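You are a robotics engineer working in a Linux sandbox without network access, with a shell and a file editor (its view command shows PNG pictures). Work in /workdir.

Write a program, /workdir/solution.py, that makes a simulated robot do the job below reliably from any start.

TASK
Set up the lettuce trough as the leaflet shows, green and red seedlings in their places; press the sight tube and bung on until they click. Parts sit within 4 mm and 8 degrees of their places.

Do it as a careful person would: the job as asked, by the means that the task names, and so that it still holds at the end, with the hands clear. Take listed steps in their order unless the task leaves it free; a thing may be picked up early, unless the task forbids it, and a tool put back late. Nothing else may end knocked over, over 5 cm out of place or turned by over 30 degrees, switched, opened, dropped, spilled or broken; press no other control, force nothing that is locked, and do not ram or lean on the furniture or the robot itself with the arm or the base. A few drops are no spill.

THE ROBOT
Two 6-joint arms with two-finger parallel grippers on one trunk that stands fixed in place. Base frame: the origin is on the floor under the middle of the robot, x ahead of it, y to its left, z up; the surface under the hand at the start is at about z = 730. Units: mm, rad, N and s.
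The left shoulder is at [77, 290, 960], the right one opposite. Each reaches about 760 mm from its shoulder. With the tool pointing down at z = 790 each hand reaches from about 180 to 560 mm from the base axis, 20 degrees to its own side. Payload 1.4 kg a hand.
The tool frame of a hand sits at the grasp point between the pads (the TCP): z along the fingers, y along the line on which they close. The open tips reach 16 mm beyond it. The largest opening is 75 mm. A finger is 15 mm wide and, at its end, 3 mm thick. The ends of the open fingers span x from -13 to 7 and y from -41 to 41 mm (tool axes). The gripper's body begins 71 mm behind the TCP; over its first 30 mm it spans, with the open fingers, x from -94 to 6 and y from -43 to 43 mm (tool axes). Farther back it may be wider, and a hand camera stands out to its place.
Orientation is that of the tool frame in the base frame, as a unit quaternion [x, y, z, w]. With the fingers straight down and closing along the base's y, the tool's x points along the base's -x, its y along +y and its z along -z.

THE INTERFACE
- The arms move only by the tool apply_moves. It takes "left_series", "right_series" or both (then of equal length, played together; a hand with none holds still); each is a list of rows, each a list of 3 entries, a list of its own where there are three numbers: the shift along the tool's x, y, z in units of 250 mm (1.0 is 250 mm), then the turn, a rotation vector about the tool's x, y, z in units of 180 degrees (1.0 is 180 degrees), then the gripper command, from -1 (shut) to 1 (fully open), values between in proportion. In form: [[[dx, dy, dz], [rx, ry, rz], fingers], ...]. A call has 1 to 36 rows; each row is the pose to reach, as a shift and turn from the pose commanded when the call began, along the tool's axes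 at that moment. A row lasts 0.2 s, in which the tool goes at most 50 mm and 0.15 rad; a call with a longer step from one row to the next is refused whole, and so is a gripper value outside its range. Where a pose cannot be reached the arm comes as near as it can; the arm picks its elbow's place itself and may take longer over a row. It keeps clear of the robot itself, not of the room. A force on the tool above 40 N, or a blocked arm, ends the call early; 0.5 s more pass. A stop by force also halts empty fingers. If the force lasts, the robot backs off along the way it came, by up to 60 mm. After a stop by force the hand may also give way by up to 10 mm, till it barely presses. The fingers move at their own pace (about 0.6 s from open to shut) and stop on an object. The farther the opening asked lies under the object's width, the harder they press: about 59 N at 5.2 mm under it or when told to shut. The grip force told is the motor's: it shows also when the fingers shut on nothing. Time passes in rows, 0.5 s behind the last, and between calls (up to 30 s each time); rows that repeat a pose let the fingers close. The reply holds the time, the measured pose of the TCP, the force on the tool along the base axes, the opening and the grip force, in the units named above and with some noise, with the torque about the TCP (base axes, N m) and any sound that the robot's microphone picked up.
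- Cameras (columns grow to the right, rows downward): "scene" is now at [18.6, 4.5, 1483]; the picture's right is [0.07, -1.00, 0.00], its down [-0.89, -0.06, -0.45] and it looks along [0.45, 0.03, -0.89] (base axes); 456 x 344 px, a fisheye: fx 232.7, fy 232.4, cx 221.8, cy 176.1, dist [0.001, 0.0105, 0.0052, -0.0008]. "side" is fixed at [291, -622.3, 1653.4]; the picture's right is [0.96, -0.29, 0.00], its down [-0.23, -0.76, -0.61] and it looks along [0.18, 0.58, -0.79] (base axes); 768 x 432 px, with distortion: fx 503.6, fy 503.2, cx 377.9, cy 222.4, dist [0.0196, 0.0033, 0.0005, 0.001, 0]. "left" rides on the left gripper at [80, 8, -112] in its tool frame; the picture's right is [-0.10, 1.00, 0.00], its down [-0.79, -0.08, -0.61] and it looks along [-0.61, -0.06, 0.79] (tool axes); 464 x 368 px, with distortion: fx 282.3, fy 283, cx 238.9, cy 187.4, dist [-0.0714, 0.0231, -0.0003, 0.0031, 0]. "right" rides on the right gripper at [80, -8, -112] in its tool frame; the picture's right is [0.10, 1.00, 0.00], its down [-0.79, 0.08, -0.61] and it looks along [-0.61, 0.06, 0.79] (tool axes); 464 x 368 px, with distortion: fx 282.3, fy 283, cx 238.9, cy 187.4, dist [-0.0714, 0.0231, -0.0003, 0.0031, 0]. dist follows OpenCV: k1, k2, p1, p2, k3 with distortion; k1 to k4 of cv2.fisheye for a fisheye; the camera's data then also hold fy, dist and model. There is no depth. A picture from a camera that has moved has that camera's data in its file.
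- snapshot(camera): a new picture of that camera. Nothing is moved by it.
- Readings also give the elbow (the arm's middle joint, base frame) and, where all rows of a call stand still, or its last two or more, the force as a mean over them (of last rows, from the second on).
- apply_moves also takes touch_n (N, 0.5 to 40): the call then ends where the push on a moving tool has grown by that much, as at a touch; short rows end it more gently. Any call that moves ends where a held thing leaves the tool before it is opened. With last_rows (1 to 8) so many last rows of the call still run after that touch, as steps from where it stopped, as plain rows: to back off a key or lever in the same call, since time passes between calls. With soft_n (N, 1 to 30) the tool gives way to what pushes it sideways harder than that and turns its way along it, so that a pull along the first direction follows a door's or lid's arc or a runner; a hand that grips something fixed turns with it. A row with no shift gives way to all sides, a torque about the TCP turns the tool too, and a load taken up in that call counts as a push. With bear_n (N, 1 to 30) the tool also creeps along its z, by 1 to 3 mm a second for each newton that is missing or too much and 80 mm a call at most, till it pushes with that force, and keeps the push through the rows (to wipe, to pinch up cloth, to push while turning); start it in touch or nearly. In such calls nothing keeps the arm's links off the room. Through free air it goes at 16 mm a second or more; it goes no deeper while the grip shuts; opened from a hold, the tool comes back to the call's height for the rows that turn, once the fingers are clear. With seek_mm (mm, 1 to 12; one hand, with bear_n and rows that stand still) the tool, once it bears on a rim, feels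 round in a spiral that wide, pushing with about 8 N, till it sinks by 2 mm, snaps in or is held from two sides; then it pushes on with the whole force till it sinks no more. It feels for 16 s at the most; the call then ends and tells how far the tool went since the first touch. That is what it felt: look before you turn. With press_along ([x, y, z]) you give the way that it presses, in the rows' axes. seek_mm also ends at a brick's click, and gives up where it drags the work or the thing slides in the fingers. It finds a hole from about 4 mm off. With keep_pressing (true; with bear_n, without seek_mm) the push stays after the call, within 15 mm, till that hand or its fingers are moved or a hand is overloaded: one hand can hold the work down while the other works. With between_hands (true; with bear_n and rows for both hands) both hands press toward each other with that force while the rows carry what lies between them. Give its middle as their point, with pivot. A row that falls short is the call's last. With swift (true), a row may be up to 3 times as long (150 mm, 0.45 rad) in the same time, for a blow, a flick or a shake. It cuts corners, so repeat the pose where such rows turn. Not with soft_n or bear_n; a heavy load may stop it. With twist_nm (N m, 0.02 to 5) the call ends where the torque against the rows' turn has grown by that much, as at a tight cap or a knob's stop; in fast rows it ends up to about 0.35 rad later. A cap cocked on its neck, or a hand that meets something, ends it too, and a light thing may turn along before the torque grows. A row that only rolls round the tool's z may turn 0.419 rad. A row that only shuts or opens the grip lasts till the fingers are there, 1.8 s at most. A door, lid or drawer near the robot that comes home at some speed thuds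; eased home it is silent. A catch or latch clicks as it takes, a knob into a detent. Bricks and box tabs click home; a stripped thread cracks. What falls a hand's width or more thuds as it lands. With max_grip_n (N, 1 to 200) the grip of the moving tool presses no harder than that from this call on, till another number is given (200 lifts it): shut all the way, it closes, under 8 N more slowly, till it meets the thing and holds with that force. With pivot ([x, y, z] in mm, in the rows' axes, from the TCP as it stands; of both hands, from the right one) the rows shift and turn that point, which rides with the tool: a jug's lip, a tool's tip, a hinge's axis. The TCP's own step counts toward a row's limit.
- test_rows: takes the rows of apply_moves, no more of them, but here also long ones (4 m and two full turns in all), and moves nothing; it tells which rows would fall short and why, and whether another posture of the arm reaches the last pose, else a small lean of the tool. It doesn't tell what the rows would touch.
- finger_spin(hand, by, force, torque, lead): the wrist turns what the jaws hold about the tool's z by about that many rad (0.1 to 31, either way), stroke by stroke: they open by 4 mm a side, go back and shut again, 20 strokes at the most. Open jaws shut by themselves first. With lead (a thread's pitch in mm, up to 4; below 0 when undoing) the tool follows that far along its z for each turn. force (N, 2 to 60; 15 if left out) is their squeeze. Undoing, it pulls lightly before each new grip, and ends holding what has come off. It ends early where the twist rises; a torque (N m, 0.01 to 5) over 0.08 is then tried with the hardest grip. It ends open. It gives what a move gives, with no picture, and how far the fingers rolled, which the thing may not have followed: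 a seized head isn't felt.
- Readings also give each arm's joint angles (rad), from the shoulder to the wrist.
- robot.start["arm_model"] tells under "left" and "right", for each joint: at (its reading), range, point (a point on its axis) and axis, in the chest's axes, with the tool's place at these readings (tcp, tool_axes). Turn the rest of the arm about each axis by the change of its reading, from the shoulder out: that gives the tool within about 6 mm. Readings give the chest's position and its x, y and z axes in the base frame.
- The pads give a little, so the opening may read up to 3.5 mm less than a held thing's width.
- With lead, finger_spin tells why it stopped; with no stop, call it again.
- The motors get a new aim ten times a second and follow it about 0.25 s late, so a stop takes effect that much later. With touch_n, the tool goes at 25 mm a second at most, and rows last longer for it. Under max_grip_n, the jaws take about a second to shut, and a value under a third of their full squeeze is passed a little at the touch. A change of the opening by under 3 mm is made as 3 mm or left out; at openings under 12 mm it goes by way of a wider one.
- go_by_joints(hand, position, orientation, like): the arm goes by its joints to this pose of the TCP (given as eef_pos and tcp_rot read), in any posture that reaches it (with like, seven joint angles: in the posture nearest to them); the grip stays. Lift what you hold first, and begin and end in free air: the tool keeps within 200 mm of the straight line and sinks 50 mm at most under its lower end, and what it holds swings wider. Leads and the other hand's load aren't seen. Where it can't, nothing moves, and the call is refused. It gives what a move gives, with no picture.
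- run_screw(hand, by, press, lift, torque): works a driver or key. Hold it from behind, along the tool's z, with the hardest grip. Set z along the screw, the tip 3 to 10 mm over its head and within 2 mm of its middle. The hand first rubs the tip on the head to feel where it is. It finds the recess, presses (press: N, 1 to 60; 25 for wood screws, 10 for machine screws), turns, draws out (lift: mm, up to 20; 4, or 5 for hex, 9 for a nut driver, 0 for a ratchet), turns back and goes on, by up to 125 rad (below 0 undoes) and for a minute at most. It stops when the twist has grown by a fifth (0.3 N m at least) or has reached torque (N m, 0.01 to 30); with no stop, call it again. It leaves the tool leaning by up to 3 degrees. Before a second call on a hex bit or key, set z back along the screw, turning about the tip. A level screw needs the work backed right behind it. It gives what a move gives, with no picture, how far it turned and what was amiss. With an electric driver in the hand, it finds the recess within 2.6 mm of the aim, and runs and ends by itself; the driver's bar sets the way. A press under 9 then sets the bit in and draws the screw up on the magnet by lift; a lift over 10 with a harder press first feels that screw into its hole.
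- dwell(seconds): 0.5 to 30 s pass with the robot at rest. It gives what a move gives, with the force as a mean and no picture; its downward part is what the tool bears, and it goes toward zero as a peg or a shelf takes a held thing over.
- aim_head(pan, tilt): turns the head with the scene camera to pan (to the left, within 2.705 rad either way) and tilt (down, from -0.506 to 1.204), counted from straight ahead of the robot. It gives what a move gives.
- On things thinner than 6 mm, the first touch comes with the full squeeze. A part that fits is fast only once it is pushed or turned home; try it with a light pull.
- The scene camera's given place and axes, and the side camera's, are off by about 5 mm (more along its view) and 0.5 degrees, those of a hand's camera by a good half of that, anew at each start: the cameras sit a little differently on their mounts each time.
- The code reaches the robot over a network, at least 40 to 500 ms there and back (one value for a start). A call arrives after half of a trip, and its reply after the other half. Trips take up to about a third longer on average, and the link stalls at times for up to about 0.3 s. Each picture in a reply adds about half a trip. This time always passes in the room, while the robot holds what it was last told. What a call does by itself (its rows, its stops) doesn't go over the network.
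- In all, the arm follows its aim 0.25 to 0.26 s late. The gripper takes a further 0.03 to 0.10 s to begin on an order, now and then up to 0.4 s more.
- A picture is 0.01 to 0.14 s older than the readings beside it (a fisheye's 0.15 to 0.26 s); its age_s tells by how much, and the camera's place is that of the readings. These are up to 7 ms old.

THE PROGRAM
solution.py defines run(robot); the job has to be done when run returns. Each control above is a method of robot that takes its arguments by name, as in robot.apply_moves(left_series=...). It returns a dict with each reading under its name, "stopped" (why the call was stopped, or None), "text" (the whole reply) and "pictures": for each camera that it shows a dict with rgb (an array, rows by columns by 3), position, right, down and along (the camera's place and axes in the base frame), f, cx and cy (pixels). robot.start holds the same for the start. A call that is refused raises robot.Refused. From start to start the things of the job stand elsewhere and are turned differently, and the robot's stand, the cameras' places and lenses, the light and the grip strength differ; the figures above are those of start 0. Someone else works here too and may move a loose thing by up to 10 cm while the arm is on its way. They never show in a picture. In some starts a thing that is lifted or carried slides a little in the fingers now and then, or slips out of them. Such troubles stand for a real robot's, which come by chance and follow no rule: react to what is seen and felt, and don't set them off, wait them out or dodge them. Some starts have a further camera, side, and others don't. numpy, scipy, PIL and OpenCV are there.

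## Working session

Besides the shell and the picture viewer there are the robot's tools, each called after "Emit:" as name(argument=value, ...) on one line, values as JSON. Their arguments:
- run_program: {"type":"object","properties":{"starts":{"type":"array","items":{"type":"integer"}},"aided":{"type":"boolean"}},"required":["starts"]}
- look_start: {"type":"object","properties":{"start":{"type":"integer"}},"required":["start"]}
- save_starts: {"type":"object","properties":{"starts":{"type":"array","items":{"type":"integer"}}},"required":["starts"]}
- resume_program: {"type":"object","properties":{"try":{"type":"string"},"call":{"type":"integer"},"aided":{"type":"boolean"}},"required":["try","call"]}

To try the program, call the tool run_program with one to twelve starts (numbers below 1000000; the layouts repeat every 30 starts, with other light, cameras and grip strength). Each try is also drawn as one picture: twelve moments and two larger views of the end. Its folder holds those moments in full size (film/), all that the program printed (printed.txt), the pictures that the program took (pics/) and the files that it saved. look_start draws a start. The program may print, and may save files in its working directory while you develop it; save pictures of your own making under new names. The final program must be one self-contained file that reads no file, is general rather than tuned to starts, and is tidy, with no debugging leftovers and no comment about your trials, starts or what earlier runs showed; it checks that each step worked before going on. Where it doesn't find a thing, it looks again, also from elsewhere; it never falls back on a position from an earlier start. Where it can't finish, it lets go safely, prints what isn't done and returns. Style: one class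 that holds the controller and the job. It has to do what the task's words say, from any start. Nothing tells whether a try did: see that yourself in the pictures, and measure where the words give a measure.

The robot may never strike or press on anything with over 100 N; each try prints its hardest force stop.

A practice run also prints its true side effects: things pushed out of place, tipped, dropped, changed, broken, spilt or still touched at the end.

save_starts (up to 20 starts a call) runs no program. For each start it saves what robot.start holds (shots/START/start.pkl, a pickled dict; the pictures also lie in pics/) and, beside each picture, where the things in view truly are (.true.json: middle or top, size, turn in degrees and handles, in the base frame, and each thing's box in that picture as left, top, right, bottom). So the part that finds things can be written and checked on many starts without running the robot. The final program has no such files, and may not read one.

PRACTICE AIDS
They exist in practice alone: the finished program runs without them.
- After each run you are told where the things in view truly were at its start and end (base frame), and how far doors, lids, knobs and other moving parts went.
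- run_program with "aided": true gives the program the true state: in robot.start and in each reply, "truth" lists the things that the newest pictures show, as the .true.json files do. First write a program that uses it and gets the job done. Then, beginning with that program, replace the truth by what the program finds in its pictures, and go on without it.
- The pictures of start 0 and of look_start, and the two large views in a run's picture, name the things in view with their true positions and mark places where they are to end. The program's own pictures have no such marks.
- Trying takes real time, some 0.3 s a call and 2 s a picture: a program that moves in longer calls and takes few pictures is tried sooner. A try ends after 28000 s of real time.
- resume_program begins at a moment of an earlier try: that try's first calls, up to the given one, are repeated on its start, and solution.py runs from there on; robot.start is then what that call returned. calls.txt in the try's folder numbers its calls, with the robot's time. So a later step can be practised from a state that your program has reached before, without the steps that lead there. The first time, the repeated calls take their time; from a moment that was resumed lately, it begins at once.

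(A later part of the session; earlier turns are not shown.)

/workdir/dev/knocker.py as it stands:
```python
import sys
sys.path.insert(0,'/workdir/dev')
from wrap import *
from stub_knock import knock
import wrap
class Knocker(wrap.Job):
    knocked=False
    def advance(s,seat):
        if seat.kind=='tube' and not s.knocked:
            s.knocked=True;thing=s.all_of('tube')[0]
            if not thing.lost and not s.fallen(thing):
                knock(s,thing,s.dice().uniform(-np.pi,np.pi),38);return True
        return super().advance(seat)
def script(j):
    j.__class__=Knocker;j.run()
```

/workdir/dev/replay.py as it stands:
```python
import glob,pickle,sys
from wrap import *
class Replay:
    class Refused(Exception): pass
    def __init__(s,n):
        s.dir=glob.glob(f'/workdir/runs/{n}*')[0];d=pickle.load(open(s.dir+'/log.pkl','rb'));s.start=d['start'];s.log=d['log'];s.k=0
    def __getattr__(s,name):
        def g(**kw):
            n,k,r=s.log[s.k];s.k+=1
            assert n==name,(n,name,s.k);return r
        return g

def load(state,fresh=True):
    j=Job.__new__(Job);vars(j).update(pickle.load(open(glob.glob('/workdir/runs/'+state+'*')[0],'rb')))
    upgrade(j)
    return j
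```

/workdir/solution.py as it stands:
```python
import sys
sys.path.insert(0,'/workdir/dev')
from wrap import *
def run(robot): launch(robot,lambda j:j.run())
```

```bash
cd /workdir; cp dev/bak/solution_v3.py solution.py; ls dev dev/src dev/bak; cat dev/src/30_vision*
```

```text
dev:
__pycache__
armfit.py
b21.py
ba.py
ba1.pkl
bak
bench.py
blind.py
build.py
cam.py
chk.py
col.py
crops.py
e1.py
ed.py
ends.py
ev.sh
exp_dip.py
exp_top.py
fing.py
fing2.py
kin.py
knocker.py
mont.py
ov.py
pl.sh
plot.py
replay.py
rig.py
rs.sh
slips.py
sol.py
src
stiff.py
stub.py
stub_inj.py
stub_knock.py
stub_knock2.py
t_all.py
t_bands.py
t_bands2.py
t_bands3.py
t_feas.py
t_fing.py
t_float2.py
t_gp0.py
t_hand.py
t_head.py
t_head2.py
t_lag.py
t_lag2.py
t_lag3.py
t_lag4.py
t_lag5.py
t_lag6.py
t_lag7.py
t_lid.py
t_lying.py
t_path.py
t_plan.py
t_plug.py
t_res.py
t_right.py
t_score.py
t_score2.py
t_score3.py
t_score4.py
t_stem.py
t_survey.py
t_sw.py
t_sw2.py
t_tub.py
t_x.py
tr.py
vis0.py
wrap.py
x_drop.py
x_grip.py

dev/bak:
sol_before_bands.py
solution_v1.py
solution_v2.py
solution_v3.py
src_041
src_046
src_047
src_050
src_051
src_053
src_054
src_057

dev/src:
00_head.py
10_geom.py
20_filter.py
30_vision.py
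35_look.py
40_move.py
50_job.py
    # ---- Seeing

    def take(self, camera):
        picture = self.robot.snapshot(camera=camera.name)["pictures"][camera.name]
        if camera.parent:
            arm = camera.parent
            arm.joints = backward(arm, given_pose(picture) @ inverse(camera.base), arm.joints)[0]
        else:
            camera.base = given_pose(picture)
        for arm in (self.left, self.right):
            self.let_drift(arm)
            for finger in arm.fingers:
                finger.base = pose([0, finger.sign * arm.width / 2, 0])
        image = picture["rgb"].astype(np.float32)
        logs = np.log(cv2.GaussianBlur(image, (0, 0), 0.6) + 8)
        return Record(camera=camera, picture=picture, image=image, logs=logs)

    def screens(self, view):
        """All that can hide something: bodies with their inverse poses, and balls that cover the arms."""
        bodies, balls = self.known(), []
        for arm in (self.left, self.right):
            bodies += [*arm.fingers, arm.palm]
            if arm is not view.camera.parent:
                tool, joints = self.place(arm), forward(arm, arm.joints)[1]
                chain = np.vstack([joints[1:], carry(tool, [-44, 0, -90])])
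                balls += [[*point, 62] for a, b in zip(chain, chain[1:]) for point in np.linspace(a, b, 6)]
                balls += [[*carry(tool, [x, 0, -120]), 26] for x in (10, 35, 60, 88)]
        return [(body, inverse(self.place(body))) for body in bodies], np.array(balls)

    def in_sight(self, view, points, screens, spared=(), support=None, dark=False):
        camera = self.place(view.camera)
        eye, (bodies, balls) = camera[:3, 3], screens
        seen = framed(view.picture, carry(inverse(camera), points))
        rays, offsets = unit(points - eye), balls[:, :3] - eye
        along = rays @ offsets.T
        seen &= ~(((offsets ** 2).sum(1) - along ** 2 < balls[:, 3] ** 2) & (along > 0)
                  & (along < np.linalg.norm(points - eye, axis=1)[:, None])).any(1)
        for body, into in bodies:
            if body not in spared and seen.any():
                origin, targets = carry(into, eye), carry(into, points[seen])
                covered = np.zeros(len(targets), bool)
                for piece in body.form.solids:
                    if not piece.hollow:
                        grow = 1 + np.linalg.norm(piece.centre - origin) / view.picture["f"]
                        beyond = 500 if dark and body.form.dark else -1 - grow
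                        covered |= crossed(piece, origin, targets, grow * (body is not support), beyond)
                seen[seen] = ~covered
        return seen

    def own_edges(self, view, form, place, gap):
        """The outline of a shape, without what its own pieces hide or back."""
        eye = carry(inverse(place), self.place(view.camera)[:3, 3])
        edges = outline(form, eye, gap / view.picture["f"])
        if edges is None or form.lines:
            return edges
        keep = np.ones(len(edges.points), bool)
        for index, piece in enumerate(form.solids):
            if not piece.hollow:
                others = edges.pieces != index
                backs = piece.cue is not None or not (form.rims or piece.clear)
                keep[others] &= ~crossed(piece, eye, edges.points[others], -0.3, 100 if backs else -9)
        return subset(edges, keep)

    def visible_edges(self, view, bodies):
        screens, found = self.screens(view), []
        for body in bodies:
            place = self.place(body)
            edges = self.own_edges(view, body.form, place, 2.5 if view.camera is self.head else 4.5)
            if edges is not None:
                spared = [*body.parent.fingers, body.parent.palm] if body.kind == "finger" else [body]
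                points = carry(place, edges.points)
                edges = subset(edges, self.in_sight(view, points, screens, spared, body.parent, body.form.dark))
            if edges is not None and len(edges.points) >= 4:
                found.append((body, edges))
        return found

    def draw(self, view, place, edges):
        """Where edge points fall in the picture, and the outward normals there."""
        into = inverse(self.place(view.camera)) @ place
        pixels = project(view.picture, carry(into, edges.points))
        along = unit(project(view.picture, carry(into, edges.points + 0.1 * edges.tangents)) - pixels)
        return pixels, along[:, ::-1] * [1, -1]

    def linearise(self, view, found):
        """For each body: its edges' pixels and normals, how they move with it, and how it moves with the unknowns."""
        camera, camera_motions = self.frame(view.camera)
        into, parts = inverse(camera), []
        for body, edges in found:
            place, motions = self.frame(body)
            points = carry(place, edges.points)
            centre, local = points.mean(0), carry(into, points)
            pixels = project(view.picture, local)
            along = unit(project(view.picture, local + 0.1 * edges.tangents @ (into @ place)[:3, :3].T) - pixels)
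            shifts = np.stack([100 * (project(view.picture, local + 0.01 * axis) - pixels)
                               for axis in camera[:3, :3]], -1)
            slopes = np.concatenate([shifts, np.cross((points - centre)[:, None], shifts)], -1)
            parts.append(Record(body=body, edges=edges, pixels=pixels, normals=along[:, ::-1] * [1, -1], slopes=slopes,
                                motions=twists(pose(-centre)) @ (motions - camera_motions)))
        return parts

    def rough_guesses(self, view, found):
        """Searches the four ways in which the picture is least certain; gives the best few states."""
        parts = self.linearise(view, found)
        values, vectors = np.linalg.eigh(self.spread)
        root = vectors * np.sqrt(np.maximum(values, 0))
        columns = [np.concatenate(column) for column in zip(*[
            (part.pixels, part.normals, part.edges.cues, part.edges.weights, part.slopes @ (part.motions @ root))
            for part in parts])]
        pixels, normals, cues, weights, flow = (column[::1 + len(column) // 250] for column in columns)
        _, sizes, ways = np.linalg.svd(flow.reshape(-1, len(root)) / np.sqrt(len(pixels)), full_matrices=False)
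        if sizes[0] < 1.5:
            return [self.state.copy()]
        sizes, ways = sizes[:4] + 1e-6, ways[:4]
        stride = max(1.5, (np.prod(np.maximum(6 * sizes, 4)) / 100000) ** 0.25)
        grid = lattice(*[np.arange(-count, count + 1) for count in 3 * sizes // stride]) * stride / sizes
        grid, flow = grid[np.linalg.norm(grid, axis=1) < 3.4], flow @ ways.T
        scores = np.concatenate([
            contrast(view, pixels + np.einsum("nij,hj->hni", flow, block), normals, cues, max(2, stride)) @ weights
            for block in np.array_split(grid, 1 + len(grid) // 2000)]) / weights.sum() - 0.008 * (grid ** 2).sum(1)
        guesses = []
        while len(guesses) < 3 and scores.max() > -1:
            best = grid[scores.argmax()]
            scores[np.linalg.norm((grid - best) * sizes, axis=1) < 2.5 * stride] = -1
            guesses.append(self.state + root @ (best @ ways))
        return guesses

    def refine(self, view, bodies, prior):
        """Iterated Kalman update from the present state; gives the new spread and each body's part in it."""
        spread, parts = self.spread, []
        for number, limit in enumerate((7, 5, 3, 2, 2)):
            if number in (0, 2):
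                found = self.visible_edges(view, bodies)
            parts = self.linearise(view, found)
            if not parts:
                break
            motions = np.vstack([part.motions for part in parts])
            reach_out = self.spread @ motions.T
            doubt = motions @ reach_out
            moved = (motions @ (self.state - prior)).reshape(-1, 6)
            for k, part in enumerate(parts):
                part.rows = np.einsum("ni,nij->nj", part.normals, part.slopes)
                sigma = np.sqrt(abs(((part.rows @ doubt[6 * k:6 * k + 6, 6 * k:6 * k + 6]) * part.rows).sum(1)))
                part.reach = np.clip(1.5 + 3 * sigma, 2, limit)
                part.misses, strength = find_edges(view, part.pixels, part.normals, part.edges.cues, part.reach)
                part.trust = np.clip(strength / 0.1, 0, 1) * (strength > 0.03)
                part.wanted = part.misses + part.rows @ moved[k]
            for sharpness in (1.0, 0.5, 0.35, 0.3):
                knowledge, pull = np.zeros_like(doubt), np.zeros(len(doubt))
                for k, part in enumerate(parts):
                    weights = part.trust * part.edges.weights / (1 + (part.misses / part.reach / sharpness) ** 2) ** 2
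                    weights = weights / (0.25 * part.reach) ** 2
                    # The true outline may be shifted a little, and blur makes it look wider or narrower.
                    rows = np.c_[part.rows, np.ones(len(weights))]
                    square, slack = rows.T @ (rows * weights[:, None]), part.body.form.slack
                    easing = np.linalg.inv(np.eye(7) + square * np.square([slack] * 3 + [0.002] * 3 + [0.3]))
                    knowledge[6 * k:6 * k + 6, 6 * k:6 * k + 6] = (easing @ square)[:6, :6]
                    pull[6 * k:6 * k + 6] = (easing @ rows.T @ (weights * part.wanted))[:6]
                gain = reach_out @ np.linalg.inv(np.eye(len(doubt)) + knowledge @ doubt)
                self.state = prior + gain @ pull
                for part in parts:
                    part.misses = part.wanted - part.rows @ (part.motions @ (self.state - prior))
            spread = self.spread - gain @ knowledge @ reach_out.T
        for part in parts:
            part.matched = (part.trust > 0) & (abs(part.misses) < 1.3)
            # A hole counts as much as a long side, which would also fit if the thing were shifted along it.
            sizes = np.bincount(part.edges.pieces)[part.edges.pieces]
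            part.match = np.average(part.matched, weights=part.edges.weights / np.maximum(sizes, 15))
        return (spread + spread.T) / 2, parts

    def align(self, view, bodies):
        """Corrects the filter by the outlines of these bodies, and gives each one's part in that."""
        found, prior, best = self.visible_edges(view, bodies), self.state.copy(), None
        if not found:
            return []
        for guess in self.rough_guesses(view, found):
            self.state = guess
            spread, parts = self.refine(view, bodies, prior)
            match = np.concatenate([part.matched for part in parts] + [[0]]).mean()
            if best is None or match > best[0] + 0.03:
                best = match, self.state, spread, parts
            if match > 0.7:
                break
        _, self.state, self.spread, parts = best
        return parts

    def tones(self, view, points):
        """The colours at these points, relative to the mat's."""
        pixels = project(view.picture, carry(inverse(self.place(view.camera)), points))
        return tone(sample(view.logs, pixels)) - view.camera.mat_tone

    def learn_light(self, view):
        if self.mat.lost or self.trough.lost:
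            return
        points = carry(self.place(self.mat), lattice(np.linspace(-155, 155, 14), np.linspace(-415, 415, 34), [0]))
        points = points[(abs(carry(inverse(self.place(self.trough)), points)[:, :2]) > [85, 155]).any(1)]
        points = points[self.in_sight(view, points, self.screens(view))]
        if len(points) >= (4 if view.camera.mat_tone is None else 25):
            view.camera.mat_tone = np.zeros(3)
            view.camera.mat_tone = np.median(self.tones(view, points), axis=0)

    def colour_match(self, view, form, edges, place, shifts=np.zeros((1, 3))):
        """For each shift and edge point, how well the colour inside that point fits; nan where it has none."""
        fits, eye = np.full((len(shifts), len(edges.points)), np.nan), inverse(place) @ self.place(view.camera)[:, 3]
        for index, piece in enumerate(form.solids):
            mine, shows = edges.pieces == index, piece.colour is not None and (piece.faces[piece.bare] @ eye < 0).all()
            if shows and mine.any() and view.camera.mat_tone is not None:
                inner = carry(place, edges.points[mine] + 0.5 * (piece.centre - edges.points[mine]))
                fits[:, mine] = likeness(self.tones(view, inner + shifts[:, None]), piece.colour)
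        return fits

    def sweep(self, view, kind, starts, half, stride):
        """Slides a shape's outline over a square about each (score, place); gives the same, rated and best first."""
        form, screens, results = self.shapes[kind], self.screens(view), []
        steps = np.arange(-half, half + 0.1, stride)
        shifts, into = lattice(steps, steps, [0]), inverse(self.place(view.camera))
        for earlier, place in starts:
            edges = self.own_edges(view, form, place, 2.0 if not form.rims else 8.0)
            seen = np.zeros(1) if edges is None else self.in_sight(view, carry(place, edges.points), screens)
            if seen.mean() < 0.35 or not (form.rims or seen[edges.pieces == 0].any()):
                continue
            edges = subset(edges, seen)
            pixels = project(view.picture, carry(into, carry(place, edges.points) + shifts[:, None]))
            scores = contrast(view, pixels, self.draw(view, place, edges)[1], edges.cues) @ edges.weights
            scores *= seen.mean() ** 0.25 / edges.weights.sum()
            fits = self.colour_match(view, form, edges, place, shifts)
            if not np.isnan(fits).all():
                scores *= np.sqrt(np.nanmean(fits, axis=1))
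            results.append((earlier * scores.max(), pose(shifts[scores.argmax()]) @ place))
        return sorted(results, key=lambda result: -result[0])
```

```bash
cd /workdir/dev; cat t_lid.py; echo ------; cat b21.py; echo ------; cat wrap.py; echo -----; cat ed.py
```

```text
"""drives the filter through logged lid steps; prints lid-vs-trough error when the lid is low"""
import glob,sys,io,contextlib
from replay import *
import knocker,sol
from multiprocessing import Pool
cv2.setNumThreads(1)
class B(TroughJob):
    def refit(s,view,thing,needed):
        e=s.evidence(view.parts,thing);p=s.place(thing);r=super().refit(view,thing,needed)
        if thing is s.trough: s.ev.append('R%.2f%s'%(e[1],'>%.2f(%+.1f)'%(s.evidence(view.parts,thing)[1],(s.place(thing)-p)[0,3]) if r else 'x'))
        return r
    def head_shows(s,t): s.ev.append('HEAD');return True
class One:
    def snapshot(s,camera): return s.r
def one(d):
    try:
        j=B.__new__(B);vars(j).update(pickle.load(open(sorted(glob.glob(d+'/s01_*'))[0],'rb')));upgrade(j)
        L=pickle.load(open(d+'/log.pkl','rb'))['log']
    except Exception as e: return None
    j.robot=One();j.ev=[];arm=j.left;errs=[];ms=[]
    for n,kw,r in L[j.calls:]:
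        if n=='apply_moves':
            q=[a.joints for a in (j.left,j.right)];j.note(r)
            for a,p in zip((j.left,j.right),q): a.way=np.where(abs(a.joints-p)>.004,np.sign(a.joints-p),a.way)
            if not arm.held and arm.squeeze>20 and 66<arm.width<73:
                hand,place=j.place(arm),j.place(j.lid);j.assume(j.lid,arm,place,[1.2,2,1.2,.012,.03,.012],inverse(place)@hand);arm.held=j.lid
            elif arm.held and not 66<arm.width<73: break
        elif n=='snapshot' and kw['camera']!='scene':
            j.robot.r=r;v=j.look(getattr(j,kw['camera']).camera)
            T={t['name']:t for t in r.get('truth',[])}
            if j.trough.lost or j.lid.lost: j.ev.append('LOST');break
            if arm.held and 'trough lid' in T and 'lettuce trough' in T:
                a,b=T['trough lid'],T['lettuce trough'];true=rot([0,0,-np.radians(b['yaw']+90)])@(np.array(a['centre'])-b['centre'])
                est=carry(inverse(j.place(j.trough))@j.place(j.lid),[0,0,16])-[0,0,34]
                if kw['camera']=='right' and true[2]<90: ms.append(j.evidence(v.parts,j.trough)[1])
                if true[2]<55 and kw['camera']=='left': errs.append(est-true)
    return d[14:],np.array(errs),ms,j.ev
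if __name__=='__main__':
    ds=[d for d in sorted(glob.glob('/workdir/runs/0[4-7]*_start*')) if glob.glob(d+'/s00_*') and glob.glob(d+'/s01_*')]
    with Pool(6) as p: R=[r for r in p.map(one,ds) if r and len(r[1])]
    for n,e,ms,ev in R:
        if '-q' not in sys.argv or abs(e[:,:2]).max()>2.5: print(n,' '.join('%.1f,%.1f'%tuple(x[:2]) for x in e),'| m',' '.join('%.2f'%m for m in ms),'|',*ev)
    E=np.vstack([r[1] for r in R]);M=np.concatenate([r[2] for r in R])
    print('runs',len(R),'rms',np.sqrt((E**2).mean(0)).round(2).tolist(),'mean',E.mean(0).round(2).tolist(),'max',abs(E).max(0),'>2.5:',sum(abs(r[1][:,:2]).max()>2.5 for r in R),'match pct',np.percentile(M,[0,5,25,50]).round(2).tolist(),'refits',sum(len(r[3]) for r in R))
------
from blind import *
class J(Job):
    def misfit(s,t,seat):
        r=super().misfit(t,seat)
        return (r[0]+.4,*r[1:]) if s.robot.n==56 else r
    def compare(s,v):
        if s.trough.lost: return ''
        T=inverse(s.place(s.mat))@s.place(s.trough);return 'TR %s %.1f'%(T[:3,3],np.degrees(heading(T)))+(' LID %s'%(inverse(s.place(s.mat))@s.place(s.lid))[:3,3])
    def refit(s,view,thing,needed):
        e=s.evidence(view.parts,thing);r=super().refit(view,thing,needed);s.say('refit',thing.kind,'%d %.2f'%e,r,'%d %.2f'%s.evidence(view.parts,thing));return r
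play('067_start2021','068_start2021',84,J)
------
"""development wrapper: logging, overlays, truth comparison"""
import sys,time,pickle,os,traceback
import sol
from sol import *
from PIL import Image
np.set_printoptions(precision=1,suppress=True,linewidth=200)
NAMES={'lettuce trough':'trough','level float':'float','trough lid':'lid','net cup':'cup','sight tube':'tube','filler bung':'bung'}
class Spy:
    def __init__(s,robot,log): s._r=robot;s._log=log;s.start=robot.start;s.Refused=robot.Refused;s.n=0;s.truth=None
    def __getattr__(s,name):
        f=getattr(s._r,name)
        def g(**kw):
            r=f(**kw);s.n+=1;s._log.append((name,kw,r))
            if 'truth' in r: s.truth=r['truth']
            if name!='snapshot':
                t=[l for l in r['text'].split('\n') if l and not l.startswith(('left','right','chest','head','time','stops so','truth'))]
                if t: print('   #',s.n,'TEXT',t)
            return r
        return g
def overlay(j,v,sc=1.5):
    im=cv2.resize(v.picture['rgb'],None,fx=sc,fy=sc,interpolation=cv2.INTER_CUBIC)
    for p in getattr(v,'parts',[]):
        px,n=j.draw(v,j.place(p.body),p.edges)
        for u,m in zip(px,p.matched):
            if np.abs(u).max()<2000: cv2.circle(im,tuple((((u+.5)*sc-.5)*16).astype(int)),13,(255,255,0) if m else (255,0,255),-1,cv2.LINE_AA,4)
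    return im if v.camera.name=='scene' else im[::-1,::-1]
class Mixin:
    quiet=False
    def setup(s):
        os.makedirs('ov',exist_ok=True);s.t0=time.time()
    def say(s,*a): print('#%d t%.0f'%(s.robot.n,s.reading['time']),*a)
    def look(s,camera,*a):
        b0=s.place(camera);before=[t for t in s.things if t.lost]
        v=super().look(camera,*a);b1=s.place(camera)
        Image.fromarray(overlay(s,v)).save('ov/%03d.jpg'%s.robot.n,quality=88)
        s.say('look',camera.name,'jump',(b1-b0)[:3,3],'%.1f'%np.degrees(apart(b0,b1)[1]),' '.join(f'{p.body.kind[:4]}{len(p.matched)}:{p.match:.2f}' for p in v.parts if p.match<.8 or p.body.parent.side),*['LOST '+t.kind for t in s.things if t.lost and all(t is not b for b in before)],s.compare(v))
        return v
    def compare(s,v):
        T=s.robot.truth
        if not T: return ''
        T=T['things'] if isinstance(T,dict) else T
        tr=[t for t in T if t['name']=='lettuce trough']
        if tr: s.ref=pose(np.array(tr[0]['centre'])-[0,0,34],rot([0,0,np.radians(tr[0]['yaw']+90)]))
        if not hasattr(s,'ref') or s.trough.lost: return ''
        out=''
        for th in s.things:
            if th.parent is s.table and th is not getattr(s,'focus',None) or th.lost or th.parent is not s.table and not th.parent.side and th is not getattr(s,'focus',None): continue
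            c=carry(inverse(s.place(s.trough))@s.place(th),[0,0,{'cup':22.5}.get(th.kind,PARTS[th.kind].height/2)])
            m=[(carry(inverse(s.ref),t['centre']),t) for t in T if NAMES.get(t['name'],'seedling' if 'seedling' in t['name'] else '')==th.kind]
            if m:
                b,t=min(m,key=lambda a:np.linalg.norm(a[0]-c));out+=f' | {th.kind} true {b} tilt {t["tilt"]} err {c-b} lean {np.degrees(lean(s.place(th))):.1f}'
        return out
    def adopt(s,view,thing,support,place):
        r=super().adopt(view,thing,support,place)
        P=s.place(thing) if r else place
        s.say('adopt',thing.kind,P[:3,3],'lean %.0f head %.0f'%(np.degrees(lean(P)),np.degrees(heading(P))),r,*(['ev %d %.2f'%s.evidence(view.parts,thing),'votes %.2f %.2f'%tuple(thing.votes.values()),s.nearest(thing)] if r else []))
        if r and s.robot.n: Image.fromarray(overlay(s,view)).save('ov/%03d.jpg'%s.robot.n,quality=88)
        return r
    def nearest(s,th):
        m=[t for t in s.robot.truth or [] if th.kind in t['name']]
        if not m or th.kind not in PARTS: return ''
        c=carry(s.place(th),[0,0,PARTS[th.kind].height/2]);t=min(m,key=lambda t:np.linalg.norm(c-t['centre']))
        return 'TRUE tilt %d err %s'%(t['tilt'],c-t['centre'])
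    odds={};armed=False;dropped=()
    def wake(s):
        if not s.robot.n: super().wake()
    moves={};moved=()
    def dice(s):
        if not hasattr(s,'rng'): s.rng=np.random.default_rng(int(abs(s.reading['left_wrist_force'][0]*1e3+s.state[8]*1e6))%100000)
        return s.rng
    def corrupt(s,thing,key):
        if key in s.moved or s.dice().random()>=s.moves.get(key,0): return
        s.moved=[*s.moved,key]
        for _ in range(50):
            r=s.rng.uniform(8,90);a=s.rng.uniform(0,6.3)
            d=np.array([r*np.cos(a)*(.3 if thing.form.rims else 1),r*np.sin(a),0]);t=s.rng.normal()*.04
            if thing.form.rims or s.clearance(s.obstacles(thing,s.mat),np.array([[0,0,35,34.]]),pose(d)@s.place(thing))>0: break
        thing.base=pose(d)@thing.base@pose(axes=rot([0,0,t]));s.say('INJECT move',thing.kind,d,'%.1f'%np.degrees(t))
    def install(s,seat,thing):
        s.corrupt(thing,thing.kind);return super().install(seat,thing)
    def fetch(s,arm,thing,*a):
        r=super().fetch(arm,thing,*a)
        if r: s.corrupt(s.trough,'trough_'+thing.kind)
        if s.odds:
            if not hasattr(s,'rng'): s.rng=np.random.default_rng(int(abs(s.reading['left_wrist_force'][0]*1e3+s.state[8]*1e6))%100000)
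            s.armed=r and all(thing is not t for t in s.dropped) and s.rng.random()<s.odds.get(thing.kind,0)
        return r
    def send(s,arm,commands,*a,**o):
        if s.armed and arm.held and len(commands)>12:
            s.armed=False;s.dropped=[*s.dropped,arm.held];k=s.rng.integers(2,8)
            steps=[inverse(arm.command)@p for p in commands[:k+2]]
            rows=[[(st[:3,3]/250).tolist(),(rotvec(st[:3,:3])/np.pi).tolist(),2*(arm.opening if i<k else min(75,arm.width+12))/75-1] for i,st in enumerate(steps)]
            s.note(s.robot.apply_moves(**{arm.side+'_series':rows}));arm.command=commands[k+1]
            if s.reading['stopped']:
                for a in (s.left,s.right): a.command=forward(a,a.joints)[0]
            s.say('INJECT',arm.held.kind,'row',k,s.place(arm.held)[:3,3])
            super().send(arm,[arm.command]*4);return False
        return super().send(arm,commands,*a,**o)
    def plan_righting(s,arm,thing):
        t=time.time();s.focus=thing;r=super().plan_righting(arm,thing)
        d=lambda M:'%s yaw %.0f tilt %.0f'%(M[:3,3],np.degrees(heading(M)),np.degrees(np.arctan2((rot([0,0,-heading(M)])@M[:3,2])[0],-M[2,2])))
        s.say('RIGHT',thing.kind,s.place(thing)[:3,3],'head %.0f'%np.degrees(heading(s.place(thing))),*([None] if r is None else ['span',r[1],'pick',d(s.place(thing)@r[0]),'put',d(r[2]@r[0]),'lean %.0f head %.0f'%(np.degrees(lean(r[2])),np.degrees(heading(r[2])))]),'took %.1f'%(time.time()-t))
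        return r
    def settle(s,arm,goal,*a,**k):
        r=super().settle(arm,goal,*a,**k);s.say('settle',arm.side,'off',s.offset(arm,goal),'ang %.1f'%np.degrees(apart(s.place(arm),goal)[1]),'lag',(arm.lag*1000).round().astype(int).tolist());return r
    def slide(s,arm,goal,*a,**k):
        r=super().slide(arm,goal,*a,**k);s.say('slide',arm.side,'off',s.offset(arm,goal),'F',s.reading[arm.side+'_wrist_force'],'w',arm.width);return r
    def travel(s,arm,goal,*a,**k):
        r=super().travel(arm,goal,*a,**k);s.say('travel',arm.side,goal[:3,3],'off',s.offset(arm,goal),'w',arm.width);return r
    def set_fingers(s,arm,*a,**k):
        r=super().set_fingers(arm,*a,**k);s.say('fingers',a,'w',arm.width,'f',s.reading[arm.side+'_grasp_force']);return r
    def plan_hold(s,arm,thing,*a,**k):
        s.focus=thing;h=super().plan_hold(arm,thing,*a,**k)
        if h is None: s.say('PLAN',thing.kind,None)
        else: M=s.place(thing)@h;s.say('PLAN',thing.kind,s.place(thing)[:3,3],'yaw %.0f tilt %.0f room %.0f'%(np.degrees(heading(M)),180-np.degrees(lean(M)),s.clearance(s.obstacles(thing),hand_cloud(min(75,PARTS[thing.kind].width+24)),M)),'real %.0f'%(time.time()-s.t0))
        return h
    def misfit(s,thing,seat):
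        r=super().misfit(thing,seat)
        if getattr(s,'mute',0): return r
        there=inverse(s.seat_place(seat))@s.place(thing);s.say('misfit',thing.kind,there[:3,3],'lean %.1f'%np.degrees(r[2]),'yaw %.1f'%np.degrees(heading(there)) if thing.kind=='lid' else '');return r
    def leaf_colours(s,view,t):
        r=super().leaf_colours(view,t)
        if t.form is s.shapes['planted']: s.say('leaves',{k:round(float(v),2) for k,v in r.items()})
        return r
    def rub_in(s,*a):
        s.mute=True;super().rub_in(*a);s.mute=False;s.say('rubbed')
    def transfer(s,*a):
        s.mute=False;super().transfer(*a)
    def sweep(s,view,kind,starts,half,stride):
        t=time.time();r=super().sweep(view,kind,starts,half,stride)
        if view.camera is not s.head: s.say('sweep',kind,len(starts),'%.1fs'%(time.time()-t),*['%.2f(%d,%d h%d p%d)'%(a,*P[:2,3],np.degrees(heading(P)),np.degrees(lean(P))) for a,P in r[:5]])
        return r
    def advance(s,seat):
        k=[i for i,x in enumerate(s.seats) if x is seat][0];s.say('==== STEP',k,seat.kind,seat.colour,seat.spot);mark(s,'s%02d_%03d'%(k,s.robot.n))
        s.mute=True;r=super().advance(seat);s.mute=False;s.say('==== END',k,'OK' if seat.thing else 'FAILED' if r else 'FAILED no plan');return r
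    def store(s,name='state.pkl'):
        d={k:v for k,v in vars(s).items() if k!='robot'};pickle.dump(d,open(name,'wb'))
class Job(Mixin,TroughJob): pass
def launch(robot,script,state=None):
    log=[];spy=Spy(robot,log);real=sys.stdout;sys.stdout=open('trace.txt','w',buffering=1)
    if state:
        j=Job.__new__(Job);vars(j).update(pickle.load(open(state,'rb')));j.robot=spy;spy.n=j.calls;upgrade(j)
    else: j=Job(spy)
    j.setup()
    try: script(j)
    except Exception: traceback.print_exc(file=sys.stdout)
    if spy.truth:
        try: spy.snapshot(camera='scene');print('SUM',verdict(spy.truth))
        except Exception: traceback.print_exc(file=sys.stdout)
    pickle.dump(dict(start=dict(robot.start),log=log),open('log.pkl','wb'))
    sys.stdout=real
    print(*[l[:150] for l in open('trace.txt') if 'not done' in l or 'Error' in l or 'trouble' in l or l.startswith('stopped:') or 'SUM' in l][-8:],'real %.0f sim %.0f calls %d'%(time.time()-j.t0,j.reading['time'],spy.n))
def mark(j,name):
    j.calls=j.robot.n;j.store(name+'.pkl');print('MARK',name,'call',j.calls)

def verdict(T):
    by=lambda w:[t for t in T if w in t['name']]
    lid,tr=by('lid')[0],by('lettuce trough')[0];yaw=np.radians((lid['yaw']+tr['yaw'])/2+90)
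    ref=inverse(pose(np.array(lid['centre'])-[0,0,16],rot([0,0,yaw])));out=[]
    for w,spots,z in (('float',[SPIGOT],-13),('cup',CUP_HOLES,-2),('red',CUP_HOLES[::2],18),('green',CUP_HOLES[1::2],18),('tube',[SPIGOT],34),('bung',[FILL_HOLE],14)):
        e=[min(np.linalg.norm(carry(ref,t['centre'])-[*p,z]) for p in spots) for t in by(w)]
        if e: out.append('%s%d %.1f/%d'%(w,len(e),max(e),max(t['tilt'] for t in by(w))))
    return 'lid %.1f/%d '%(np.linalg.norm(np.array(lid['centre'])-tr['centre']-[0,0,43]),lid['tilt'])+' '.join(out)

def upgrade(j):
    j.shapes=kit_shapes()
    for t in j.things:
        if not hasattr(t,'seen'): t.seen=True
        if not hasattr(t,'alarm'): t.alarm=.45
        t.form=j.shapes['planted' if t.kind=='seedling' and t.seated else t.kind]
    for a in (j.left,j.right):
        if not hasattr(a,'origin'): a.origin=None
        if not hasattr(a,'span'): a.span=75
        for f in a.fingers+[a.palm]:
            for p in f.form.solids: p.bare=np.zeros(len(p.faces),bool);p.clear=False
    if not hasattr(j,'glance'): j.glance=0.45
    for x in j.seats:
        if not hasattr(x,'tries'): x.tries=0
-----
import glob
def sub(a,b,count=1):
    fs=[f for f in glob.glob('/workdir/dev/src/*.py') if a in open(f).read()]
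    assert len(fs)==1,(len(fs),a[:80])
    s=open(fs[0]).read();assert count is None or s.count(a)==count,(s.count(a),a[:80])
    open(fs[0],'w').write(s.replace(a,b))
def method(name,text):
    """replace a whole method (or add after the marker)"""
    import re
    for f in glob.glob('/workdir/dev/src/*.py'):
        s=open(f).read();m=re.search(r'^    def %s\(.*?(?=^    def |^    # ----|^def |\Z)'%name,s,re.S|re.M)
        if m: open(f,'w').write(s[:m.start()]+(text.strip('\n')+'\n\n' if text else '')+s[m.end():]);return
    raise KeyError(name)
def build():
    src=''.join(open(f).read() for f in sorted(glob.glob('/workdir/dev/src/*.py')))
    open('/workdir/dev/sol.py','w').write(src);compile(src,'sol','exec')
def final():
    build();open('/workdir/solution.py','w').write(open('/workdir/dev/sol.py').read().rstrip('\n')+'\n\n\ndef run(robot):\n    TroughJob(robot).run()\n')
```

```bash
cd /workdir/dev; cat src/00_head.py src/35_look.py
```

```text
"""Sets up the lettuce trough: float, lid, net cups, seedlings, bung and sight tube.

One Kalman filter holds the places of all things together with the errors of both arms and of the
cameras. Every picture corrects it by matching the outlines of the parts. Units: mm, rad, N.
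"""
from contextlib import suppress
from itertools import product
from types import SimpleNamespace as Record

import cv2
import numpy as np
from scipy.spatial import ConvexHull
from scipy.spatial.transform import Rotation

# The robot. Lists run over the six joints that turn, from the shoulder to the wrist.
TABLE_HEIGHT = 730.0
JOINTS = [0, 1, 3, 4, 5, 6]
STIFFNESS = np.array([80.0, 80.0, 80.0, 10.0, 10.0, 10.0]) * 1000   # N mm per rad
FRICTION = np.array([7.5, 24.0, 15.0, 15.0, 12.0, 11.0]) / 1000     # first guess of a moving joint's lag
RUN_UP = np.array([8.0, 16.0, 14.0, 16.0, 12.0, 12.0]) / 1000       # shortest stroke that ends cleanly
DRIFT = np.array([2.0, 3.0, 3.0, 4.0, 4.0, 4.0]) / 1000             # a reading's error that changes with posture
MID_POSTURE = np.array([0.0, 0.8, 1.3, 0.5, 1.57, 0.0])
STRAIGHTEST_ELBOW, EASY_ELBOW = 0.55, 1.1
TURNS = np.radians([0, 12, -12, 24, -24, 36, -36, 50, -50])   # of a hand, away from its arm's line
SIDE_TILTS = np.radians([44, 48, 38, -32, -28, -36, -24, 30, 20, 10, 0, -10, -17])   # of a hand on a lying part
# Looking down on these points, to the left and to the right, covers all that the hands reach.
SEARCH_POINTS = [(590, 270), (470, 300), (420, 420), (510, 100), (300, 270), (300, 80)]
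WIDEST = 75.0
FINGERTIP, PAD = np.array([6.0, 0.0, 15.0]), np.array([0.0, 0.0, 10.0])
# Cuts through a finger: z, x of its far edge and its thickness. Its near edge is at x = 7.
FINGER = np.array([[15, -3.5, 2.8], [5, -13, 4.5], [-13, -25, 7.3], [-38, -42, 18], [-54, -44, 25], [-64, -44, 25]])
# The fingers' outlines as the right hand's camera sees them, y counted from the pad.
FINGER_OUTLINES = {
    1: [[7.4, 24.3, -63.5], [6.2, 25.5, -54.6], [6.8, 7.4, -12.9], [6.6, 2.8, 14.1], [6.2, 0.2, 14.5],
        [-3.4, 0, 14], [-12.9, 0, 5], [-28.2, 0, -17.1], [-42.3, 0, -38.5]],
    -1: [[-38.1, 0, -36], [-27.7, 0, -17.4], [-13.9, 0, 5.2], [-3.5, 0, 14.8], [6.4, 0, 14.4],
         [6.4, -2.6, 14.2], [7.1, -7.1, -13.5], [7, -22.2, -49.6], [7, -22.9, -54.4], [5.9, -23.7, -71]]}

# The kit. The frame of a part lies in the middle of its foot; trough and lid have the fittings at -y.
MAT_THICKNESS = 9.0
RIM_HEIGHT, LID_SEAT, FLOOR_HEIGHT, RING_HEIGHT = 66.5, 61.5, 4.0, 14.5
PLATE_BOTTOM, PLATE_TOP, SPIGOT_TOP = 6.0, 10.0, 17.0
CUP_SHOULDER, CUP_FLOOR, CUP_TOP = 33.0, 2.0, 44.0
BUNG_SHOULDER, TUBE_SEAT = 7.5, 11.0
CUP_HOLES = [(x, y) for x in (44.0, -44.0) for y in (108.0, 30.0, -48.0)]
FILL_HOLE, SPIGOT = (-30.0, -118.0), (30.0, -118.0)
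PLANTING = ["red", "green", "red", "green", "red", "green"]   # the leaflet's view from above, as CUP_HOLES
# Taking: the fingertips hover, then go to the height bite, give or take play; there the part has that width.
# The grip is a force; without one the part is soft and only just pinched.
# Placing: with its foot at entry above the seat, and within tolerance of its axis, a part meets its opening.
# It is let go at release above the seat, or at most drop higher. Fallen over, its axis leans by lying.
FIELDS = "count height radius weight hover bite play width grip entry tolerance release drop lying".split()
PARTS = {kind: Record(**dict(zip(FIELDS, values))) for kind, values in {
    "float": (1, 88, 13, 0.1, 45, 62, 7, 6, 40, 10.5, 2.0, 0, 6, 1.57),
    "lid": (1, 33, 82, 2.6, 62, 15, 6, 70, 200, 27, 2.0, 0, 2, None),
    "cup": (6, 44, 25, 0.1, 35, 29, 4.5, 50, 10, 33, 3.5, 7, 7, 1.35),
    "seedling": (6, 77, 16, 0.1, 58, 34, 4, 32, None, 42, 3.5, 15, 6, 1.5),
    "bung": (1, 20, 18, 0.1, 35, 11, 2, 36, 200, 7.5, 1.8, 0, 4.5, None),
    "tube": (1, 45, 13, 0.1, 40, 22, 6, 25, 45, 7, 1.8, 0, 4.5, 1.57)}.items()}
# Holds on a lying part: how far along it, the width there, and the closing line's turn from straight across.
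# The first serves to stand the part up, the others only to fetch it nearer.
LYING_HOLDS = {"seedling": [(41, 32, 0)], "cup": [(36, 50, 0)], "tube": [(29, 25, 0), (22.5, 45, np.pi / 2)],
               "float": [(69, 6, 0), (16, 26, 0)] + [(60, 6, turn) for turn in (0.4, -0.4, 0.8, -0.8)]}
SMALL_PARTS = ("seedling", "cup", "bung", "float", "tube")
PRESSES = [(6, 12), (17,), (21,), (25, 29, 33, 33)]   # N, row by row; each group is followed by listening

# Colours as (brightness, red - green, blue - green) of log values, relative to the mat.
WHITE, BLACK, SOIL = (0.35, 0.16, -0.05), (-1.2, 0.09, 0.02), (-1.15, 0.38, -0.31)
ORANGE, BLUE, SCARLET = (-0.15, 0.58, -0.9), (-0.18, -0.28, 0.5), (-0.64, 1.0, -0.08)
SLATE = (-0.55, 0.02, 0.12)
LEAVES = {"red": (-1.2, 0.7, -0.08), "green": (-0.9, -0.22, -0.8)}
# Mixes of red, green and blue in which a part stands out from what lies behind it.
LIGHTER, DARKER = (0.34, 0.33, 0.33), (-0.34, -0.33, -0.33)
REDDER, BLUER, YELLOWER = (1.0, -0.5, -0.5), (-0.7, -0.3, 1.0), (0.7, 0.0, -0.7)
BROWNER, PURPLER = (0.2, -0.5, -0.7), (0.25, -2.0, 1.55)
WARMER, COOLER = (1.5, -0.7, -0.3), (-1.5, 0.6, 0.9)


    def family(self, thing):
        """The thing and all that rides on it."""
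        riders = [other for other in self.things if other.parent is thing and not other.lost]
        return [thing] + [member for rider in riders for member in self.family(rider)]

    def evidence(self, parts, thing):
        """How many edge points of a thing and its riders were looked for, and the share that was found."""
        parts = [part for part in parts if part.body in self.family(thing)]
        count = sum(len(part.matched) for part in parts)
        return count, sum(part.match * len(part.matched) for part in parts) / max(count, 1)

    def unsettle(self, thing):
        """Adds doubt about a thing's place, in the ways in which it is free to move."""
        if thing.parent.side:
            self.loosen(thing, [3, 0.5, 3, 0.02, 0.15, 0.03], inverse(thing.base))
        elif self.fallen(thing):
            pitch = lean(self.place(thing))
            flat = thing.parent is self.table and abs(pitch - (PARTS[thing.kind].lying or 0)) < 0.08
            sigmas = [5, 5, 1, 0, 0.02, 0.12] if flat else [5, 5, 2, 0, 0.15, 0.12]
            self.loosen(thing, sigmas, pose(axes=rot([0, -pitch, 0])))
        elif thing.parent is self.table:
            self.loosen(thing, [6, 6, 0, 0, 0, 0.03 if thing.form.rims else 0])
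        else:
            self.loosen(thing, [3, 3, 3, 0.02, 0.02, 0.02])

    def refit(self, view, thing, needed):
        """Looks for a thing near where it should be; keeps the result only if that share of its outline fits."""
        saved = self.state.copy(), self.spread.copy()
        self.unsettle(thing)
        parts = self.align(view, self.family(thing))
        count, match = self.evidence(parts, thing)
        if count < 8 or match < needed:
            self.state, self.spread = saved
            return False
        view.parts = [part for part in view.parts if part.body not in self.family(thing)] + parts
        return True

    def sight_fingers(self, view):
        """Finds out how a hand's camera sits on its mount, from the outlines of both open fingers."""
        arm, saved = view.camera.parent, (self.state.copy(), self.spread.copy())
        matches = [part.match for part in self.align(view, arm.fingers)]
        arm.sighted = sum(matches) > 1.5 and min(matches) > 0.6
        if not arm.sighted:
            self.state, self.spread = saved

    def look(self, camera, target=None):
        """Takes a picture and corrects all estimates; a thing that it shows to be gone is marked as lost."""
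        view, arm = self.take(camera), camera.parent
        bodies = self.known()
        if arm and not arm.sighted and not arm.held:
            self.sight_fingers(view)
        if arm and arm.sighted and arm.width > 70:
            bodies += arm.fingers
        saved = self.state.copy(), self.spread.copy()
        view.parts = self.align(view, bodies)
        self.learn_light(view)
        doubtful = [body for body in bodies if self.doubts(view, body)]
        if doubtful:
            self.state, self.spread = saved
            aside = [member for thing in doubtful for member in self.family(thing)]
            view.parts = [part for part in view.parts if part.body in aside]
            view.parts += self.align(view, [body for body in bodies if body not in aside])
        for thing in doubtful:
            if not thing.seated and self.doubts(view, thing):
                self.inspect(view, thing, thing is target)
        for part in view.parts:
            if part.body.kind == "seedling" and part.match > 0.7:
                self.read_leaves(view, part.body)
        return view

    def doubts(self, view, thing):
        count, match = self.evidence(view.parts, thing)
        return thing.kind not in ("mat", "finger") and count >= 10 and match < 0.55

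    def inspect(self, view, thing, strict):
        """Follows up a thing whose outline fits badly. Unless strict, a small one is kept while its colour shows."""
        count, match = self.evidence(view.parts, thing)
        if self.refit(view, thing, max(match + 0.15, 0.6)) or thing.parent.side or match > thing.alarm:
            return
        if thing.kind not in SMALL_PARTS:
            if count < 60 or self.head_shows(thing):
                return
        elif not strict:
            part = next(part for part in view.parts if part.body is thing)
            fits = np.nan_to_num(self.colour_match(view, thing.form, part.edges, self.place(thing))[0])
            if count < 20 or match > 0.35 or np.mean(part.matched | (fits > 0.4)) > 0.4:
                return
        self.lose(thing)
        thing.alarm *= 0.85   # so that bad light can't raise the same alarm for ever

    def head_shows(self, thing):
        """Whether the head's camera, too, sees a thing where it is thought to be."""
        view, saved = self.take(self.head), (self.state.copy(), self.spread.copy())
        count, match = self.evidence(self.align(view, self.known()), thing)
        self.state, self.spread = saved
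        return count >= 40 and match > 0.6

    def leaf_colours(self, view, seedling):
        """How well each colour fits where a seedling's leaves should be; nothing if they are out of sight."""
        points = carry(self.place(seedling), lattice((-5, 0, 5), (-5, 0, 5), (56, 61, 66)))
        points = points[self.in_sight(view, points, self.screens(view), [seedling])]
        if len(points) < 12 or view.camera.mat_tone is None:
            return {}
        return {colour: likeness(self.tones(view, points), leaf).mean() for colour, leaf in LEAVES.items()}

    def read_leaves(self, view, seedling):
        for colour, fit in self.leaf_colours(view, seedling).items():
            seedling.votes[colour] += fit

    def support(self, point):
        """What a part would rest on at this point, and the point on top of that."""
        for body, height in ((self.lid, PLATE_TOP), (self.trough, FLOOR_HEIGHT), (self.mat, 0)):
            place, size = self.place(body), body.form.solids[0].points.max(0)
            if not body.lost and (abs(carry(inverse(place), point)) < size)[:2].all():
                return self.table if body is self.mat else body, np.r_[point[:2], place[2, 3] + height]
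        return self.table, np.r_[point[:2], self.place(self.table)[2, 3] - MAT_THICKNESS]

    def tinted(self, view, kind, cells):
        """The cells in which something unknown has this kind's colour."""
        steps, screens = np.arange(-20, 21, 4), self.screens(view)
        patch, found = lattice(steps, steps, [PARTS[kind].radius]), []
        for cell in cells:
            points = cell + patch[likeness(self.tones(view, cell + patch), self.shapes[kind].solids[0].colour) > 0.4]
            if len(points) >= 4 and self.in_sight(view, points, screens).sum() >= 4:
                found.append(cell)
        return found

    def spot_large(self, view):
        """Searches the head's picture for mat, trough and lid where they are lost; a closed trough shows by its lid."""
        for thing in (self.mat, self.trough, self.lid):
            if thing.lost:
                kind, height = ("lid", LID_SEAT) if thing is self.trough and self.lid.seated else (thing.kind, 0)
                starts = [(1, self.place(self.table) @ pose(point, rot([0, 0, angle])))
                          for point in lattice((330, 450, 570, 690), (-120, 0, 120), [height])
                          for angle in np.radians(np.arange(-30, 31, 3))]
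                for score, place in self.sweep(view, kind, starts, 60, 5)[:3]:
                    if thing.lost and score > 0.4:
                        self.adopt(view, thing, self.table, raised(place, self.place(self.table)[2, 3] - place[2, 3]))
        self.learn_light(view)

    def guess_parts(self, view, kind):
        """Where a picture may show a loose part. Only a hand's camera shows enough to tell a fallen one."""
        close, form, into = view.camera is not self.head, self.shapes[kind], inverse(self.place(view.camera))
        cells = [point for body, point in map(self.support, lattice(range(200, 780, 40), range(-560, 580, 40), [0]))
                 if (close or body is self.table) and framed(view.picture, carry(into, point + [0, 0, 20]), -10)]
        starts = [(1, resting(form, cell, 0, 0)) for cell in cells]
        if close and PARTS[kind].lying and view.camera.mat_tone is not None and self.has_seen(kind):
            starts += [(odds, resting(form, cell, yaw, share * PARTS[kind].lying))
                       for cell in self.tinted(view, kind, cells) for yaw in np.radians(np.arange(0, 360, 15))
                       for share, odds in ((1, 1), (0.75, 0.72), (0.5, 0.72), (0.3, 0.64))]
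        rough = [guess for guess in self.sweep(view, kind, starts, 21, 2)[:120] if guess[0] > 0.22]
        return [(score ** 0.5, place) for score, place in self.sweep(view, kind, rough, 8, 1)
                if score > 0.4 ** 2 and self.is_free(kind, place)]

    def is_free(self, kind, place):
        core = np.array([[*self.shapes[kind].solids[0].centre, PARTS[kind].radius - 5]])
        return self.clearance(self.obstacles(self.mat), core, place) > 0

    def adopt_parts(self, view, kind, guesses, needed):
        """Gives each guess with that score to the lost part last seen nearest to it. False if none holds up."""
        form, found = self.shapes[kind], False
        for score, place in guesses[:30]:
            missing = [thing for thing in self.all_of(kind) if thing.lost]
            if missing and score > needed and self.is_free(kind, place):
                body, spot = self.support(carry(place, form.solids[0].centre))
                found |= self.adopt(view, min(missing, key=lambda thing: apart(self.place(thing), place)[0]),
                                    body, resting(form, spot, heading(place), lean(place)))
        return found

    def adopt(self, view, thing, support, place):
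        """Takes a lost thing to rest at this place if its outline bears that out."""
        before = thing.parent, self.place(thing)
        self.assume(thing, support, place, [0] * 6)
        thing.lost, thing.votes = False, dict.fromkeys(LEAVES, 0.0)
        leafless = thing.kind == "seedling" and self.fallen(thing) and \
            max(self.leaf_colours(view, thing).values(), default=1) < 0.1
        if leafless or not self.refit(view, thing, 0.6 if thing is self.trough else 0.7):
            self.assume(thing, *before, [0] * 6)
            thing.lost = True
        elif thing.kind == "seedling":
            self.read_leaves(view, thing)
        thing.seen |= not thing.lost
        return not thing.lost
```

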